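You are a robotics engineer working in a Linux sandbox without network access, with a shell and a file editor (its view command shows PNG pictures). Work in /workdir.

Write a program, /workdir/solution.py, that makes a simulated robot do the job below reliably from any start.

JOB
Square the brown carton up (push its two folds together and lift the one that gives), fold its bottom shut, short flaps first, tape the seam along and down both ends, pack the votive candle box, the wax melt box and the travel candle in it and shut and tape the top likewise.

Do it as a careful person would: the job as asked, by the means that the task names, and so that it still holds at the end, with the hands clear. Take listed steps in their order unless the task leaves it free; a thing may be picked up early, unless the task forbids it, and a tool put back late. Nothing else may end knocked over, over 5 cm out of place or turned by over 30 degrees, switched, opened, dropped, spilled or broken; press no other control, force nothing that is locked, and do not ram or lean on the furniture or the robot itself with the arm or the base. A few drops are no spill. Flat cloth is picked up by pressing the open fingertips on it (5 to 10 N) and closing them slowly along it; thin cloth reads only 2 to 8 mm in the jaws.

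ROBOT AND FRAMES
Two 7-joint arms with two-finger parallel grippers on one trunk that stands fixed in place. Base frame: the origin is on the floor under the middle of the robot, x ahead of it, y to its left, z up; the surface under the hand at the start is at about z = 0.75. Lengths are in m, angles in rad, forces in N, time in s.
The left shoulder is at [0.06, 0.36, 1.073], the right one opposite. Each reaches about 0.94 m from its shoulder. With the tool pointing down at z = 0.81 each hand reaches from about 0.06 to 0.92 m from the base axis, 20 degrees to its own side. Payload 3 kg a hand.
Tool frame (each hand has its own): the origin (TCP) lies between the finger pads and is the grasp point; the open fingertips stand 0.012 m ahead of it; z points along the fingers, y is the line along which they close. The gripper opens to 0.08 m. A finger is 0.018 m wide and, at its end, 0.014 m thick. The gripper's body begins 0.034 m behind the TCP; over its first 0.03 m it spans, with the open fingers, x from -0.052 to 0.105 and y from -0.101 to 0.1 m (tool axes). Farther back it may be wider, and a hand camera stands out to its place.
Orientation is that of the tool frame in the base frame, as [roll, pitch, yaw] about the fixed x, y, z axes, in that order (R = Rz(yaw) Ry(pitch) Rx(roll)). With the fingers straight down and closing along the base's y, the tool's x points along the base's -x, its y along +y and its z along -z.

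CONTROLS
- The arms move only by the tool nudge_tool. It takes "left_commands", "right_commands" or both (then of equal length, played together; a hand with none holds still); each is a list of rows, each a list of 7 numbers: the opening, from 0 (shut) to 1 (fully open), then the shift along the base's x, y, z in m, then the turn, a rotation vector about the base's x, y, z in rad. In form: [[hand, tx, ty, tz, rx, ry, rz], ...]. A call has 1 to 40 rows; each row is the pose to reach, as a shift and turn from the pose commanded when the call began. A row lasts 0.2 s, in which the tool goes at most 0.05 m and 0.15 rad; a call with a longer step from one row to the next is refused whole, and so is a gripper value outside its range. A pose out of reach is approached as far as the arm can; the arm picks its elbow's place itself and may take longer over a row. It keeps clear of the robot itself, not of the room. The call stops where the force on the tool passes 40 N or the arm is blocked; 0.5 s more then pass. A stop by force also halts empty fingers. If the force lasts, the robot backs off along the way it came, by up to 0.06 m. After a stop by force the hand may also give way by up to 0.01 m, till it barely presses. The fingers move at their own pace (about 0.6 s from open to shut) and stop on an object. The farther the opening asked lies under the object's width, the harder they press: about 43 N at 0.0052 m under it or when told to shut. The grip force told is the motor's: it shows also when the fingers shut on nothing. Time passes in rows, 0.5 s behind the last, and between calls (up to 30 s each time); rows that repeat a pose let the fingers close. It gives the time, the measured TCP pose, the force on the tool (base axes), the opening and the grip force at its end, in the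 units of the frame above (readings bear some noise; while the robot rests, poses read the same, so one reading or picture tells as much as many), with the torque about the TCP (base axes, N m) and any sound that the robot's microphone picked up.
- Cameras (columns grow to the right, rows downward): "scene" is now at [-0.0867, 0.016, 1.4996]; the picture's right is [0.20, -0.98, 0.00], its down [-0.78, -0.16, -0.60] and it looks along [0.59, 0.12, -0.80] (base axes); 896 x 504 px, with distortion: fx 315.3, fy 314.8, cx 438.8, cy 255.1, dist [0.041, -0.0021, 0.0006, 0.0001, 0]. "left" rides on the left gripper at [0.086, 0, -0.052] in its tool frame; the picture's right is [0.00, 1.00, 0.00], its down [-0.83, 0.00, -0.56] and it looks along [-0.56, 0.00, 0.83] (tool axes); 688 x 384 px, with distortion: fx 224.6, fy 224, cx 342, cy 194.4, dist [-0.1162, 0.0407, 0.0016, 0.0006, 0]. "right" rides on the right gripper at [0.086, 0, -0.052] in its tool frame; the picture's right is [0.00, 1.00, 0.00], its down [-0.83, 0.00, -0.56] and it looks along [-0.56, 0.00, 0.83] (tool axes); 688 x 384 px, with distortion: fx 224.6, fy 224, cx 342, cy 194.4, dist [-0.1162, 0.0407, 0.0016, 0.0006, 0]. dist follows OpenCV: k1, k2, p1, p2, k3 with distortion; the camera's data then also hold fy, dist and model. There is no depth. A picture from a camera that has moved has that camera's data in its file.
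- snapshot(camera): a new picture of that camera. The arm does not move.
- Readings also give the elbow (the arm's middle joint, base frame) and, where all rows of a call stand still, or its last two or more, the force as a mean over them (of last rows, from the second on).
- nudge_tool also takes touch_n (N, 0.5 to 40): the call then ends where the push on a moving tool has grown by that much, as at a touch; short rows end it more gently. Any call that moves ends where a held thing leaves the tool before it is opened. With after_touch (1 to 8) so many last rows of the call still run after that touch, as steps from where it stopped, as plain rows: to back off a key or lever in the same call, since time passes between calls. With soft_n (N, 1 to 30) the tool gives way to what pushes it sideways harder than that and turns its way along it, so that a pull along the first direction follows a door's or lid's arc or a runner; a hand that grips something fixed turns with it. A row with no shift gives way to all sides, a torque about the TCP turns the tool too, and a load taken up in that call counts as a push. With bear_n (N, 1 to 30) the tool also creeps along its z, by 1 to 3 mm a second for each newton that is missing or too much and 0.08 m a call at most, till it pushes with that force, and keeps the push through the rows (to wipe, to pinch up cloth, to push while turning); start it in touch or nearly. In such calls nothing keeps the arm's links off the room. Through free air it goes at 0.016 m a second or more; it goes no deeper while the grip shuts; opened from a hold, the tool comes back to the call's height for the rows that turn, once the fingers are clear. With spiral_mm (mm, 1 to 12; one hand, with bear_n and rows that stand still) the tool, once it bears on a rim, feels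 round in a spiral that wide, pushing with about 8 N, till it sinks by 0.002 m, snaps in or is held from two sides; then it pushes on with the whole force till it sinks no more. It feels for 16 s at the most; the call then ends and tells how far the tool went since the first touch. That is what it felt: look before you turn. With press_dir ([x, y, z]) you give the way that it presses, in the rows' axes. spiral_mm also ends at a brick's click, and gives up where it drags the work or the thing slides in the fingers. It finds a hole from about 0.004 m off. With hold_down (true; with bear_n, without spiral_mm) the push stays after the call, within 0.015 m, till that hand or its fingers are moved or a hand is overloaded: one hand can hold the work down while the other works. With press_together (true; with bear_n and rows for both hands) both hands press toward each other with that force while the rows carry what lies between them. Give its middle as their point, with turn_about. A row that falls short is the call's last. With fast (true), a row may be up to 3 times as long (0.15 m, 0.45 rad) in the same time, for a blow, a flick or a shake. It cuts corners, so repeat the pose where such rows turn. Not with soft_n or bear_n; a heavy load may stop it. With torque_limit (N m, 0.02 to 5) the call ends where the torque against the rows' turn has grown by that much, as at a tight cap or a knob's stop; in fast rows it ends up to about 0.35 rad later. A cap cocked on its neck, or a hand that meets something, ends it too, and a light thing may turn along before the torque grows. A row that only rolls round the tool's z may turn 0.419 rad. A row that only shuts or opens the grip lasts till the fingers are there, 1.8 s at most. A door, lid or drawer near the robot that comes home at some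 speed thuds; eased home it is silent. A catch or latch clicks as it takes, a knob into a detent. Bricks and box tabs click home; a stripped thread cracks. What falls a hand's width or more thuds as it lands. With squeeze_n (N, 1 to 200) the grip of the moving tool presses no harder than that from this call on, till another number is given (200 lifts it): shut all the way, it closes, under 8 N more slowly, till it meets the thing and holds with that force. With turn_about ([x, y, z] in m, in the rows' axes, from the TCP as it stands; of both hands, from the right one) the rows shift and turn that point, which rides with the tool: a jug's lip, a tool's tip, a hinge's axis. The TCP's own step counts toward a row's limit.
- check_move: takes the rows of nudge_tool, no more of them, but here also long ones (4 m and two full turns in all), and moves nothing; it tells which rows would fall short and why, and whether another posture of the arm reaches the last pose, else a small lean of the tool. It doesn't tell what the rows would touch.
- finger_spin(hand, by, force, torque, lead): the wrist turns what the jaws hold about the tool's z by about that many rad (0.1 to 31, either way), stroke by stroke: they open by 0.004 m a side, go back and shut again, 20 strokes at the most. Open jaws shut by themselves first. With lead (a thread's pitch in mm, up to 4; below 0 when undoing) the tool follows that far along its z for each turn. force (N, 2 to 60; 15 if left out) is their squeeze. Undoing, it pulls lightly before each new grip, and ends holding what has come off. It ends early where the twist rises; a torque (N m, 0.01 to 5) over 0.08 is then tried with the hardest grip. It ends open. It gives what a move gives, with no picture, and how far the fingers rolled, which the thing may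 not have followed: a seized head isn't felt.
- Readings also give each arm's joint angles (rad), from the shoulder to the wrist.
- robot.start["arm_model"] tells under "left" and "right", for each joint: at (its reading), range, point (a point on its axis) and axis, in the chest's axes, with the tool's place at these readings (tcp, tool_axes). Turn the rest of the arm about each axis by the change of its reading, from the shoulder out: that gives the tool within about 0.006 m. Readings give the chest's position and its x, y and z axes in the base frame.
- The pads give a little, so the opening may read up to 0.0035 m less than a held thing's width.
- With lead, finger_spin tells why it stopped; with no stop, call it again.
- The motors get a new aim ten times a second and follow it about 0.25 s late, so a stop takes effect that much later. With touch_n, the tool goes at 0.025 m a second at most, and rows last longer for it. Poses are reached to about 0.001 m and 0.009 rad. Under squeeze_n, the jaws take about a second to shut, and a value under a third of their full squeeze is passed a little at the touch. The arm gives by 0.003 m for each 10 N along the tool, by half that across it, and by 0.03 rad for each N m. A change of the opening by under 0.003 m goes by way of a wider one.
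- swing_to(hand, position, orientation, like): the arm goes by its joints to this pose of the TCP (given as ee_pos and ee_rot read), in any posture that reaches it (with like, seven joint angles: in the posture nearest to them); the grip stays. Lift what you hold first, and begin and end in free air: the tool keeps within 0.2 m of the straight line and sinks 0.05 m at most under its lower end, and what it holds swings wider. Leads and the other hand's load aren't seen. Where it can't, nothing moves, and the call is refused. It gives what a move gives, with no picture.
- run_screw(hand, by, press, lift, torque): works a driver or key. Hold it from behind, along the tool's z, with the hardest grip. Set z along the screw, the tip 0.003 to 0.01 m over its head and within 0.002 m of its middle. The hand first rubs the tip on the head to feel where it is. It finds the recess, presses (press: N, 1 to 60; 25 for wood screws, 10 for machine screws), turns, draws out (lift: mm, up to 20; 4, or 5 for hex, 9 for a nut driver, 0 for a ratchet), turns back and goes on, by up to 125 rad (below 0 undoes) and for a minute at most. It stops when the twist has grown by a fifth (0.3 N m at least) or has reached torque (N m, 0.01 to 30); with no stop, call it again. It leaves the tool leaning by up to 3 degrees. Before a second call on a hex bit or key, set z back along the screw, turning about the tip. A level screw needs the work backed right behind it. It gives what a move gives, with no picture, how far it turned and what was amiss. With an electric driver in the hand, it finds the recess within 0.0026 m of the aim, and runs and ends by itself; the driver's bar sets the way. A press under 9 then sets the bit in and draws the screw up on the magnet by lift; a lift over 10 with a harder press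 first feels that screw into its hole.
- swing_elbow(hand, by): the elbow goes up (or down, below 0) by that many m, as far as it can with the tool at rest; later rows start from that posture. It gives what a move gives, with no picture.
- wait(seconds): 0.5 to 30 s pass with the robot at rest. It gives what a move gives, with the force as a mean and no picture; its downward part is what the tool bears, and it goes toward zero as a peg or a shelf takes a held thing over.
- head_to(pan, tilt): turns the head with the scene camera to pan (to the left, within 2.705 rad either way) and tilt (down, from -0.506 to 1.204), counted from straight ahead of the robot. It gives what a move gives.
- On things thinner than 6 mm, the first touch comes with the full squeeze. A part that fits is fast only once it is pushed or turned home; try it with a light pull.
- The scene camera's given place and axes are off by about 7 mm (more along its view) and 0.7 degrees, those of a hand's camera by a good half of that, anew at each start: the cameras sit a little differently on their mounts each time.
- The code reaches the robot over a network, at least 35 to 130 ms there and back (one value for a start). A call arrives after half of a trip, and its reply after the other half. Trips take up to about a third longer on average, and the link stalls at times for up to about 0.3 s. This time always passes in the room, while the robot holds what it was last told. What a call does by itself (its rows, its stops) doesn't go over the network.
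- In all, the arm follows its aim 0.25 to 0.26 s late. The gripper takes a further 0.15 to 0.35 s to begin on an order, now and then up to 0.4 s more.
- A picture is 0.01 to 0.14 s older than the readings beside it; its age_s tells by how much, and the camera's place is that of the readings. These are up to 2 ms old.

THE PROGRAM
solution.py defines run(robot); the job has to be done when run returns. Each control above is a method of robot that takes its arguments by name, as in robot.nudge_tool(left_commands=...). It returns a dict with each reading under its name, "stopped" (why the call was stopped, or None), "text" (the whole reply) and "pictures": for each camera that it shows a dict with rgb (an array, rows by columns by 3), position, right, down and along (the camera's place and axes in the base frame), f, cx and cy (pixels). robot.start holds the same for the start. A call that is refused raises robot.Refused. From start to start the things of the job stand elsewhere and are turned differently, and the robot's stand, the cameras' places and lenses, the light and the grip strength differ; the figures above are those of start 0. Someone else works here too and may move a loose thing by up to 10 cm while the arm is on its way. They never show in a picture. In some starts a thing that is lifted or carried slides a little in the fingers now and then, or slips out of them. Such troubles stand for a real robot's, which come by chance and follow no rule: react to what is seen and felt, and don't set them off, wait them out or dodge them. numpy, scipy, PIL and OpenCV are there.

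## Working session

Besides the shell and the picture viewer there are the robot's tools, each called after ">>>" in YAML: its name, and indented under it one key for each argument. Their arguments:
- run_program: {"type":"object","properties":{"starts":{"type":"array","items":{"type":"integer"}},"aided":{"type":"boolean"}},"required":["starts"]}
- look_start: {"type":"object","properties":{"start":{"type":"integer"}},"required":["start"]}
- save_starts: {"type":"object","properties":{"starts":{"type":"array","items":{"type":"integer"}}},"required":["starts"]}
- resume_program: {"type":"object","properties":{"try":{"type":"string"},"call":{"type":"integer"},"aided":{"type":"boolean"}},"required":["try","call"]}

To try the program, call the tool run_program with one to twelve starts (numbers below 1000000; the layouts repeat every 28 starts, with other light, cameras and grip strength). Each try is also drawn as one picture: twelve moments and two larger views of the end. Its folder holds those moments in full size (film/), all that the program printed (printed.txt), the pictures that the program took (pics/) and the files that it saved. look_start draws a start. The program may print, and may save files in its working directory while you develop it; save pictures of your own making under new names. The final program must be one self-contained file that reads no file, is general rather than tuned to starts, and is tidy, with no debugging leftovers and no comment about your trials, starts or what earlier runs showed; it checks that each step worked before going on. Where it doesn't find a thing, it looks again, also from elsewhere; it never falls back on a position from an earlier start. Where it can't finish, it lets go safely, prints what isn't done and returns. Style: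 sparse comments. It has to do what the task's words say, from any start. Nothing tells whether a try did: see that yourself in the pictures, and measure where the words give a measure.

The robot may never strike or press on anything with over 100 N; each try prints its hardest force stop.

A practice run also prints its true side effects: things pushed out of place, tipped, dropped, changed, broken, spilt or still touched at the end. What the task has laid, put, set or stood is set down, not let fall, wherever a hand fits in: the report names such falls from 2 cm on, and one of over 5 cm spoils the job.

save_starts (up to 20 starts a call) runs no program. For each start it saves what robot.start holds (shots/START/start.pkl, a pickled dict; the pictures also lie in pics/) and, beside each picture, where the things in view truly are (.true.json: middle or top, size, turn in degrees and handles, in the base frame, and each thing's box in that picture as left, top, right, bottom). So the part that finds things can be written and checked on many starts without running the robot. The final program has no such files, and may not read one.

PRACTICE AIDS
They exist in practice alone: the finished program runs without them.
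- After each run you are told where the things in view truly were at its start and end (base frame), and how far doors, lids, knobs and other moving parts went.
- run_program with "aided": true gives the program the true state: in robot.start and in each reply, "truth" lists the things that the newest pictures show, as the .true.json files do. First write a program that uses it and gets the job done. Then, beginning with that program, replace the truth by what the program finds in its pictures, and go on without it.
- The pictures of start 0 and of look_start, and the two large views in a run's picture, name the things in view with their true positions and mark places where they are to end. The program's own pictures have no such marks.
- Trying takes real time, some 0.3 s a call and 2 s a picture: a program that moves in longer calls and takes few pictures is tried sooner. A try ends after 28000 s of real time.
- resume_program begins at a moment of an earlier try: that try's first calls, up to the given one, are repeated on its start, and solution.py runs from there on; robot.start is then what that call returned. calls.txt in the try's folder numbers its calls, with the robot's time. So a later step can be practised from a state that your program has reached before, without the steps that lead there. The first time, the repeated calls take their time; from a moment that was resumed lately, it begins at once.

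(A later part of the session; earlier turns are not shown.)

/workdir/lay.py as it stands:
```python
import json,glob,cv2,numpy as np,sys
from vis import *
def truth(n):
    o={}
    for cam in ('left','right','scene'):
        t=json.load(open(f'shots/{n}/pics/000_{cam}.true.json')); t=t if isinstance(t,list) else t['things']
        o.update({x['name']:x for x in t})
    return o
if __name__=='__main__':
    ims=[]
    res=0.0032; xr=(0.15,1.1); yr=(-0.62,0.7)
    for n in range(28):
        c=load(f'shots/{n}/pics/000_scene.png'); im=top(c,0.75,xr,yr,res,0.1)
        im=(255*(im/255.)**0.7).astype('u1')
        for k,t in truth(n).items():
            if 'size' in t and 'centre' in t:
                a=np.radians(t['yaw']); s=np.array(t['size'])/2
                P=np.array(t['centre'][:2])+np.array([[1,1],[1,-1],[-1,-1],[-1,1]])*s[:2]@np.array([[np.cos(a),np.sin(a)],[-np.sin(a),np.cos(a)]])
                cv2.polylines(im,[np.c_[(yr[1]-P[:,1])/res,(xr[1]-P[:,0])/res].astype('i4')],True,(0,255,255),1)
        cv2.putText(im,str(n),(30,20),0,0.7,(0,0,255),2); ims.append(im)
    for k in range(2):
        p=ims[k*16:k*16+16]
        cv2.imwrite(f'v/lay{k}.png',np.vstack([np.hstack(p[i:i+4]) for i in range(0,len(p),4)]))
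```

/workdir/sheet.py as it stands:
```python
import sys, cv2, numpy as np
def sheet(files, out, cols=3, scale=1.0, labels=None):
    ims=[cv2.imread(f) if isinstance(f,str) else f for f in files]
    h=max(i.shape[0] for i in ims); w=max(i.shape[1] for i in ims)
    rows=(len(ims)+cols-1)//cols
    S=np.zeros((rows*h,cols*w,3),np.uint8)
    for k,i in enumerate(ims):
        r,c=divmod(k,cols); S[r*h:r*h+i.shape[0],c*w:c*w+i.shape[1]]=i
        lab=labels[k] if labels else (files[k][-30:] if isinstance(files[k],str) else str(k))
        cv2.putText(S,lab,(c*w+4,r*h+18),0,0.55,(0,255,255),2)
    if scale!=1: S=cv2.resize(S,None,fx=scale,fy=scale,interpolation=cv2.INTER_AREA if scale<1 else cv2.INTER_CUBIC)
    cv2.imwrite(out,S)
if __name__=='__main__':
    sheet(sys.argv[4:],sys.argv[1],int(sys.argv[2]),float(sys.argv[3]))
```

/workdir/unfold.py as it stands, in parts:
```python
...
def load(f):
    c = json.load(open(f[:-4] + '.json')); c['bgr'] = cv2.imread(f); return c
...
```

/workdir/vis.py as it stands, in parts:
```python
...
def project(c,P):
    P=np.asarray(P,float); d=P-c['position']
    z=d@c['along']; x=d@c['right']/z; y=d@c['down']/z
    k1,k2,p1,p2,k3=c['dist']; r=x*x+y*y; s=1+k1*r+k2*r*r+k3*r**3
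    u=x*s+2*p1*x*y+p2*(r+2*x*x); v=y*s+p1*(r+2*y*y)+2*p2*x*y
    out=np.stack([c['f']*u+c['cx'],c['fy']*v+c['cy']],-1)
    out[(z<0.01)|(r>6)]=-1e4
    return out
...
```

>>> resume_program:
  try: "043_start37"
  call: 242
  aided: true

```text
start 37: the program ran to its end; ended at 548 s after 40 calls; force stops 0; side effects: pa carton back top is still touched; picture: runs/045_start37/film.png
truly, at the start (base frame, m): brown carton middle [0.44, 0.16, 0.752], turned -90.0 degrees; votive candle box middle [0.43, 0.395, 0.77], turned 58.0 degrees; brown carton inside top [0.398, 0.16, 0.823], turned -90.0 degrees; wax melt box middle [0.338, 0.453, 0.764], turned 93.0 degrees; travel candle middle [0.626, 0.402, 0.77], turned 110.0 degrees; brown carton back wall middle [0.44, 0.02, 0.761], turned to 178.0 degrees (shut 90.0, open 0.0); brown carton back top flap middle [0.524, 0.02, 0.761], turned to 0.0 degrees (shut 90.0, open 0.0); brown carton front top flap middle [0.524, 0.16, 0.752], turned to 0.0 degrees (shut 90.0, open 0.0); brown carton left wall middle [0.44, 0.19, 0.758], turned to 2.0 degrees (shut 90.0, open 0.0); brown carton left top flap middle [0.52, 0.19, 0.758], turned to 0.0 degrees (shut 90.0, open 0.0); brown carton back bottom flap middle [0.356, 0.02, 0.761], turned to 0.0 degrees (shut 90.0, open 0.0); brown carton front bottom flap middle [0.356, 0.16, 0.752], turned to 0.0 degrees (shut 90.0, open 0.0); brown carton left bottom flap middle [0.36, 0.19, 0.758], turned to 0.0 degrees (shut 90.0, open 0.0); carton leaflet middle [0.769, 0.09, 0.883], turned -90.0 degrees; red tape gun middle [0.459, -0.213, 0.779], turned 5.0 degrees
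truly, at the end (base frame, m): brown carton middle [0.449, 0.187, 0.8], turned 4.0 degrees; votive candle box middle [0.501, 0.119, 0.777], turned 4.0 degrees; wax melt box middle [0.498, 0.118, 0.811], turned 4.0 degrees; travel candle middle [0.419, 0.11, 0.777], turned -21.0 degrees; brown carton back top flap middle [0.466, 0.044, 0.884], turned to -0.4 degrees (shut 90.0, open 0.0); brown carton back wall middle [0.466, 0.044, 0.8], turned to 92.7 degrees (shut 90.0, open 0.0); brown carton right top flap middle [0.531, 0.12, 0.866], turned to 52.0 degrees (shut 90.0, open 0.0); brown carton front top flap middle [0.447, 0.214, 0.871], turned to -49.1 degrees (shut 90.0, open 0.0); brown carton left top flap middle [0.384, 0.112, 0.866], turned to 51.6 degrees (shut 90.0, open 0.0); brown carton right wall middle [0.559, 0.123, 0.8], turned to 87.3 degrees (shut 90.0, open 0.0); brown carton back bottom flap middle [0.463, 0.08, 0.752], turned to 89.9 degrees (shut 90.0, open 0.0); brown carton left wall middle [0.356, 0.108, 0.8], turned to 87.3 degrees (shut 90.0, open 0.0); brown carton left bottom flap middle [0.391, 0.112, 0.756], turned to 89.7 degrees (shut 90.0, open 0.0); red tape gun middle [0.457, -0.212, 0.779], turned 5.0 degrees; carton leaflet middle [0.769, 0.09, 0.883], turned -90.0 degrees
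truly, parts that move: brown carton back wall turns from 90 (shut) to 0 (open) degrees: 178 at the start, 92.7 to 178 on the way, 92.7 at the end; brown carton back top flap turns from 90 (shut) to 0 (open) degrees: 0 at the start, -49.5 to 14.9 on the way, -0.4 at the end; brown carton front top flap turns from 90 (shut) to 0 (open) degrees: 0 at the start, -69.4 to 0 on the way, -49.1 at the end; brown carton left wall turns from 90 (shut) to 0 (open) degrees: 2 at the start, 2 to 87.3 on the way, 87.3 at the end; brown carton left top flap turns from 90 (shut) to 0 (open) degrees: 0 at the start, 0 to 102.6 on the way, 51.6 at the end; brown carton back bottom flap turns from 90 (shut) to 0 (open) degrees: 0 at the start, 0 to 90 on the way, 89.9 at the end; brown carton front bottom flap turns from 90 (shut) to 0 (open) degrees: 0 at the start, 0 to 90 on the way, 89.9 at the end; brown carton left bottom flap turns from 90 (shut) to 0 (open) degrees: 0 at the start, 0 to 89.7 on the way, 89.7 at the end
carton (0.4585, 0.0810, -0.6)
free 493 L 0,0,-1 R 0,0,0 Bf90 Bk90 Bl90 Br90 Tf-49 Tk-49 Tr52 sq87
free 505 L -1,-1,0 R 0,0,0 Bf90 Bk90 Bl90 Br90 Tf-49 Tk-49 Tl52 Tr52 sq87
carton (0.4580, 0.0830, 0.0)
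held 513 L 1,0,6 R 0,0,0 Bf90 Bk90 Bl90 Br90 Tf-49 Tk-49 Tl92 Tr92 sq87
right -20 518 L 2,1,5 R 0,-1,-1 Bf90 Bk90 Bl90 Br90 Tf-49 Tk-21 Tl92 Tr92 sq87
  AUDIT 518 apart -0.000
right 5 520 L 0,1,6 R 1,-1,0 Bf90 Bk90 Bl90 Br90 Tf-49 Tk4 Tl92 Tr92 sq87
  AUDIT 520 apart -0.030
  TEXT ['right hand out of reach, approached as far as the arm can: row 4 (row 4: the arm would meet the other arm; short by 0.005 m and 0.']
right 40 523 L 1,2,5 R -1,-1,2 Bf90 Bk90 Bl90 Br90 Tf-49 Tk15 Tl92 Tr92 sq87
  AUDIT 523 apart -0.011
left up 524 L 0,1,1 R 0,-1,0 Bf90 Bk90 Bl90 Br90 Tf-49 Tk14 Tl75 Tr88 sq87
  AUDIT 524 apart -0.002
left up 526 L 0,-1,0 R 0,-2,1 Bf90 Bk90 Bl90 Br90 Tf-49 Tk12 Tl65 Tr88 sq87
right shut 528 L 0,0,-1 R -1,-2,1 Bf90 Bk90 Bl90 Br90 Tf-49 Tk4 Tl52 Tr87 in[0.455,0.114,0.758]4.0 sq87
  swing left 0.01 
left -20 537 L -1,0,-1 R 0,-2,0 Bf90 Bk90 Bl90 Br90 Tf-49 Tl52 Tr52 in[0.455,0.115,0.758]4.0 sq87
left 5 539 L 0,0,1 R 0,-1,-1 Bf90 Bk90 Bl90 Br90 Tf-49 Tl52 Tr52 in[0.455,0.115,0.758]4.0 sq87
left 45 541 L 0,5,6 R 1,-3,0 Bf90 Bk90 Bl90 Br90 Tf-50 Tl59 Tr52 in[0.455,0.114,0.758]4.0 sq87
left 88 544 L -7,27,14 R 8,-21,1 Bf90 Bk90 Bl90 Br90 Tf-69 Tl80 Tr52 sq87
left off 547 L -1,0,0 R 1,-1,-1 Bf90 Bk90 Bl90 Br90 Tf-49 Tl52 Tr52 in[0.454,0.116,0.758]4.0 sq87
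carton (0.4575, 0.1155, 4.0)
```

```bash
cd /workdir && sed -n '/^def run/,$p' runs/026_start37/solution.py; cut -c1-150 runs/026_start37/printed.txt | head -40; cat runs/026_start37/calls.txt | sed -n '30,36p'; python3 - <<'E'
import pickle
s=pickle.load(open('/workdir/shots/0/start.pkl','rb'))
print(s['arm_model']['left']['range']); print([k for k in s]); print(s['text'][:1500])
E
```

```text
def run(robot):
    b=Bot(robot); b.g['right']=1; b.snap('scene')
    def s(t): print(t,b.pos('right')[1:],b.F('right')[1:],round(180-b.T()['brown carton back wall']['now'],1),b.T().get('brown carton',{}).get('centre',[0,0])[1:])
    s('start')
    t=(180-b.T()['brown carton back wall']['now'])*D; p0=b.p['right'].copy(); t0=t
    def go(a,dz=0,dy=0):
        nonlocal t
        ts=np.linspace(t,a*D,5)[1:]; t=a*D
        b.path(right=[(p0+0.14*V(0,np.cos(t0)-np.cos(u),np.sin(u)-np.sin(t0))+[0,dy,dz],) for u in ts],step=0.01); s(f'top {a}')
    go(133); b.last=robot.wait(seconds=3)
    go(128,0.002); go(120,0.004); go(110,0.006,-0.003); go(100,0.007,-0.005); go(90,0.007,-0.005); go(80,0.007,-0.005)
    b.move('right',b.p['right']+[0,-0.03,0.01],step=0.003); still(b); s('free')
    b.last=robot.wait(seconds=20); s('20 s')
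start [0.1246 0.8653] [-2.9  5.6] 135.0 [0.094, 0.752]
top 133 [0.1216 0.8663] [1.5 1.1] 134.2 [0.094, 0.752]
top 128 [0.1119 0.8756] [1.  1.1] 128.3 [0.094, 0.752]
top 120 [0.0959 0.8889] [-0.5  0.4] 119.0 [0.095, 0.752]
top 110 [0.0707 0.9015] [0.3 0.1] 106.9 [0.095, 0.752]
top 100 [0.0444 0.9079] [ 0.2 -0.4] 95.6 [0.095, 0.752]
top 90 [0.0211 0.9103] [-0.8  0.3] 88.9 [0.096, 0.752]
top 80 [-0.0035  0.9088] [-0.3 -1. ] 88.9 [0.096, 0.752]
free [-0.0337  0.918 ] [-1.4 -0.4] 88.9 [0.096, 0.752]
20 s [-0.0337  0.918 ] [-0.3  0.7] 88.9 [0.096, 0.752]
30 46.9 s nudge_tool
31 48.4 s nudge_tool
32 51.2 s nudge_tool
33 52.4 s wait
34 73.0 s wait
[[-2.86234, 2.86234], [-1.72788, 1.72788], [-2.86234, 2.86234], [0.10472, 3.03687], [-2.86234, 2.86234], [-0.57596, 3.12414], [-3.64774, 2.07694]]
['stopped', 'text', 't', 'left_ee_pos', 'left_ee_rot', 'left_contact_force', 'left_torque', 'left_grip_width', 'left_grip_force', 'left_joint angles', 'left_elbow', 'right_ee_pos', 'right_ee_rot', 'right_contact_force', 'right_torque', 'right_grip_width', 'right_grip_force', 'right_joint angles', 'right_elbow', 'chest position', 'chest axes', 'head pan, tilt', 'pictures', 'arm_model']
t: 0.0
left_ee_pos: [0.3692, 0.3823, 1.0836]
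left_ee_rot: [-3.141, 0.0, 3.142]
left_contact_force: [-0.3, -0.6, 1.0]
left_torque: [0.01, 0.01, -0.01]
left_grip_width: 0.0799
left_grip_force: 0.1
left_joint angles: [-0.047, -0.787, -0.023, 2.733, -0.017, 1.197, -0.056]
left_elbow: [-0.1049, 0.3547, 1.3546]
right_ee_pos: [0.5276, 0.0158, 0.9888]
right_ee_rot: [3.141, 0.0, -3.142]
right_contact_force: [-0.2, 0.7, 0.6]
right_torque: [0.0, -0.01, 0.0]
right_grip_width: 0.08
right_grip_force: 0.0
right_joint angles: [0.6, 0.241, 0.08, 1.974, -0.024, 0.927, 0.693]
right_elbow: [0.1831, -0.2674, 1.3639]
chest position: [0.0, -0.0, 1.0729]
chest axes: [[1.0, 0.0, 0.0], [0.0, 1.0, 0.0], [0.0, 0.0, 1.0]]
head pan, tilt: [0.204, 0.927]
```

```bash
cd /workdir && python3 sheet.py v/a.png 2 1 runs/041_start37/x02*.png runs/041_start37/x03*.png runs/043_start37/x05*.png runs/043_start37/x06*.png runs/043_start37/x16*.png runs/043_start37/x17*.png
```

```text
(no output)
```

View /workdir/v/a.png

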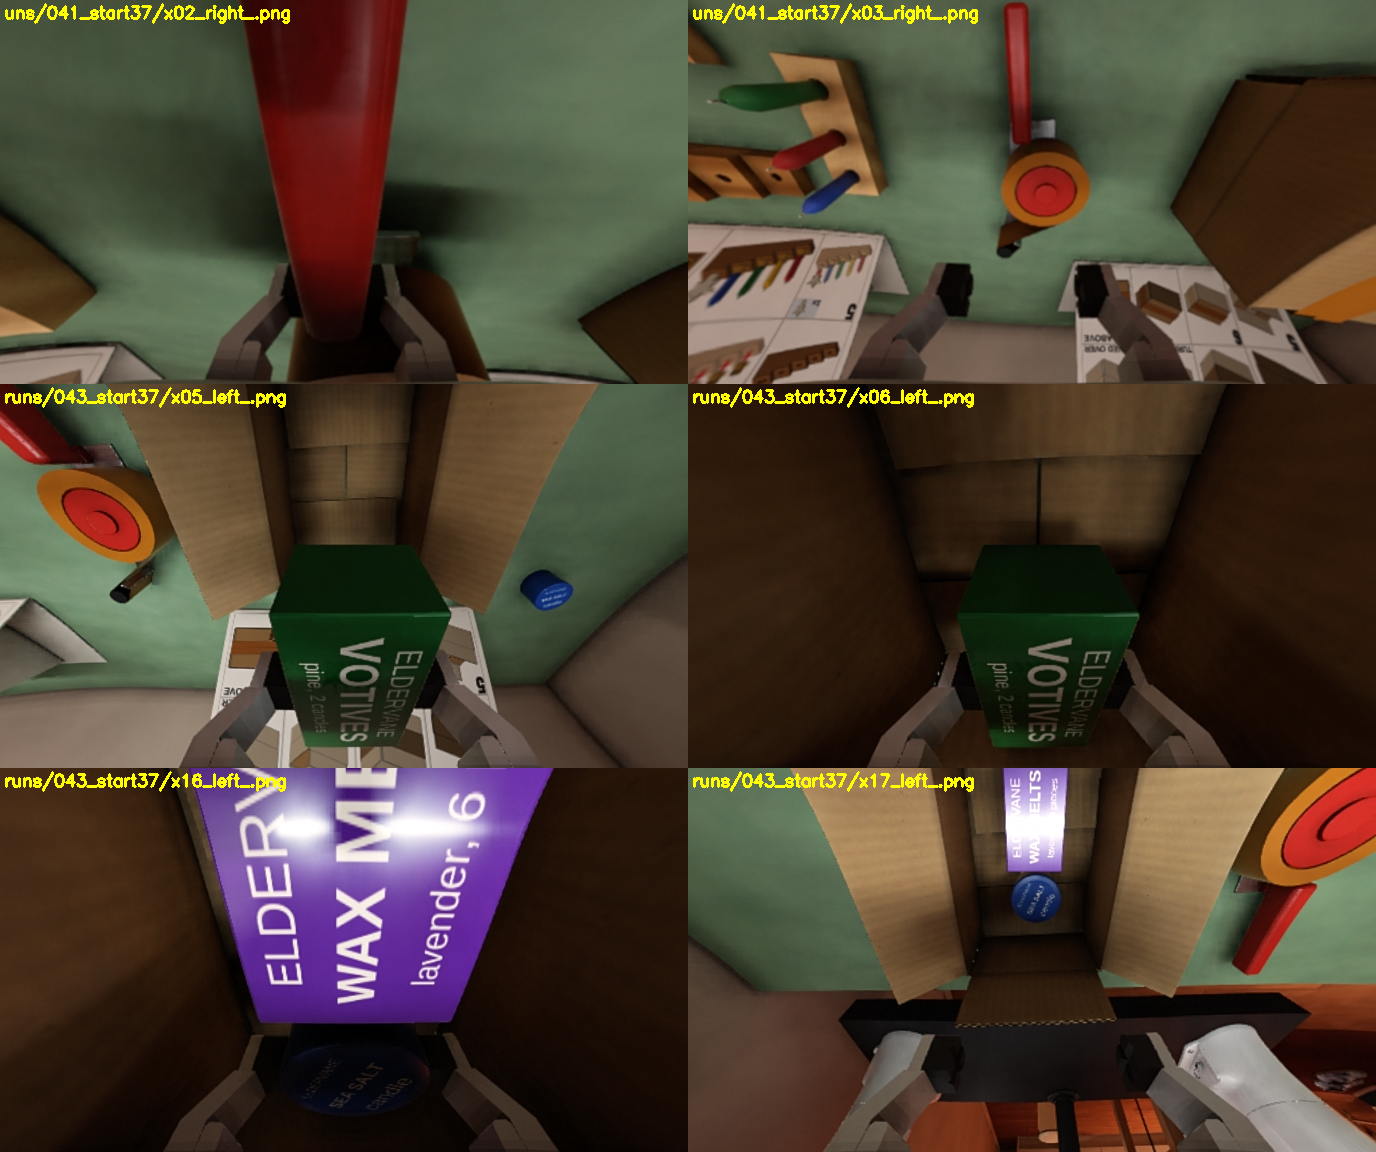

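```bash
cd /workdir && cat > col.py <<'E'
import json,glob,cv2,numpy as np,sys
from vis import *
from lay import truth
lin=lambda v:np.log(v+6.0)
rows={}
for n in range(28):
    T=truth(n)
    for cam in ('scene','left','right'):
        c=load(f'shots/{n}/pics/000_{cam}.png'); im=cv2.GaussianBlur(c['rgb'].astype('f4'),(0,0),1); L=lin(im); a=L[...,0]-L[...,1]; b=L[...,2]-L[...,1]
        m=(a<-0.08)&(a>-0.6)&(b<-0.08)&(b>-0.7)
        if m.sum()<3000: continue
        ref=np.array([np.median(a[m]),np.median(b[m]),np.median(L[...,1][m])])
        rows.setdefault('table '+cam,[]).append(ref)
        rows.setdefault('spread '+cam,[]).append([np.percentile(a[m],95)-ref[0],np.percentile(a[m],5)-ref[0],np.std(b[m])])
        vis={x['name'] for x in json.load(open(f'shots/{n}/pics/000_{cam}.true.json'))}
        for k,off in (('brown carton back wall',(0,0,0)),('votive candle box',(0,0,0)),('wax melt box',(0,0,0)),('travel candle',(0,0,0)),('red tape gun',None),('carton leaflet',None)):
            if k not in vis: continue
            t=T[k]; y=np.radians(t.get('yaw',0)); R=np.array([[np.cos(y),-np.sin(y),0],[np.sin(y),np.cos(y),0],[0,0,1]])
            P={k:np.array(t['centre'])}
            if 'gun' in k: P={'handle':np.array(t['handles'][0]),'hub':np.array(t['centre'])+R@[0.041,0.01,0.025],'roll':np.array(t['centre'])+R@[0.041,0.055,0.025]}
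            if 'leaflet' in k: P={'leaflet':np.array(t['centre'])+R@[0,-0.094,-0.125]}
            for name,p in P.items():
                u,v=np.round(project(c,[p])[0]).astype(int)
                if 3<u<im.shape[1]-3 and 3<v<im.shape[0]-3:
                    s=(slice(v-2,v+3),slice(u-2,u+3)); rows.setdefault(name,[]).append(np.array([np.median(a[s]),np.median(b[s]),np.median(L[...,1][s])])-ref)
np.set_printoptions(precision=2,suppress=True,linewidth=200)
for k,r in rows.items(): print(f'{k:24s}',len(r),*np.percentile(r,[3,20,50,80,97],axis=0).T)
E
python3 col.py; python3 sheet.py v/a.png 4 0.5 shots/{1,3,4,10,11,13,18,20,22,23,24,27}/pics/000_scene.png
```

```text
Traceback (most recent call last):
  File "/workdir/col.py", line 15, in <module>
    vis={x['name'] for x in json.load(open(f'shots/{n}/pics/000_{cam}.true.json'))}
         ~^^^^^^^^
TypeError: string indices must be integers, not 'str'
```

View /workdir/v/a.png

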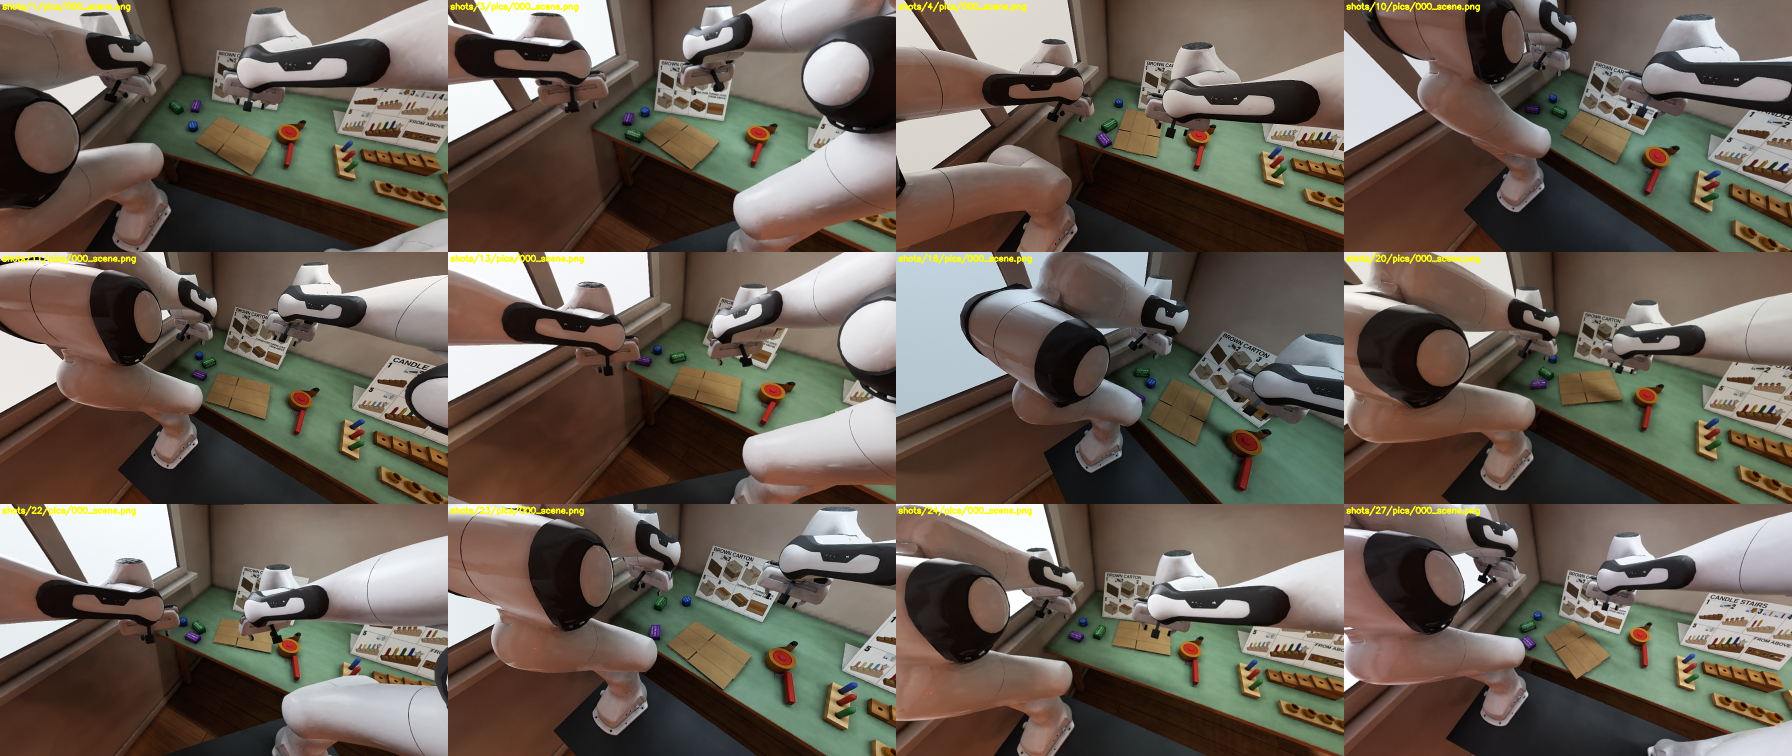

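```bash
cd /workdir && sed -i "s/_{cam}.true.json'))}/_{cam}.true.json'))['things']}/" col.py && python3 col.py; python3 sheet.py v/a.png 4 0.62 shots/{1,3,4,10,13,18,20,24}/pics/000_{left,right}.png
```

```text
table scene              28 [-0.29 -0.27 -0.25 -0.23 -0.2 ] [-0.27 -0.25 -0.22 -0.19 -0.18] [4.72 4.82 4.87 4.95 5.  ]
spread scene             28 [0.05 0.05 0.06 0.08 0.09] [-0.03 -0.03 -0.03 -0.03 -0.02] [0.03 0.04 0.04 0.04 0.04]
brown carton back wall   78 [0.42 0.44 0.48 0.5  0.53] [-0.26 -0.22 -0.2  -0.18 -0.17] [-0.54 -0.25 -0.04  0.14  0.33]
votive candle box        79 [-0.56 -0.44 -0.3  -0.11  0.04] [-0.41 -0.31 -0.21 -0.06  0.05] [-1.1  -0.43 -0.17  0.11  0.39]
wax melt box             73 [0.24 0.54 0.64 0.75 0.91] [0.37 0.74 0.93 1.1  1.3 ] [-1.51 -1.06 -0.67 -0.32  0.52]
travel candle            82 [-0.56 -0.44 -0.36 -0.28 -0.11] [0.52 0.86 0.95 1.01 1.05] [-1.95 -1.28 -0.78 -0.46 -0.05]
handle                   56 [0.62 1.2  1.5  1.61 1.75] [-0.1  -0.05  0.04  0.12  0.2 ] [-1.98 -1.69 -1.24 -0.83 -0.43]
hub                      73 [1.17 1.59 1.65 1.71 1.87] [0.02 0.04 0.06 0.08 0.21] [-1.43 -1.22 -1.08 -0.93 -0.47]
roll                     77 [0.09 0.63 0.7  0.82 1.5 ] [-1.06 -0.96 -0.85 -0.33 -0.  ] [-0.93 -0.41 -0.16 -0.    0.16]
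leaflet                  57 [0.02 0.21 0.25 0.27 0.37] [-0.01  0.15  0.18  0.19  0.21] [-2.01 -0.2   0.15  0.34  0.61]
table left               28 [-0.3  -0.27 -0.23 -0.21 -0.16] [-0.3  -0.27 -0.25 -0.2  -0.18] [4.37 4.46 4.54 4.68 4.85]
spread left              28 [0.04 0.06 0.07 0.09 0.11] [-0.04 -0.03 -0.03 -0.03 -0.03] [0.04 0.04 0.04 0.04 0.05]
table right              28 [-0.27 -0.26 -0.25 -0.22 -0.2 ] [-0.27 -0.26 -0.23 -0.21 -0.17] [4.58 4.69 4.81 4.9  5.09]
spread right             28 [0.03 0.03 0.04 0.04 0.05] [-0.04 -0.04 -0.03 -0.03 -0.02] [0.03 0.03 0.04 0.04 0.05]
```

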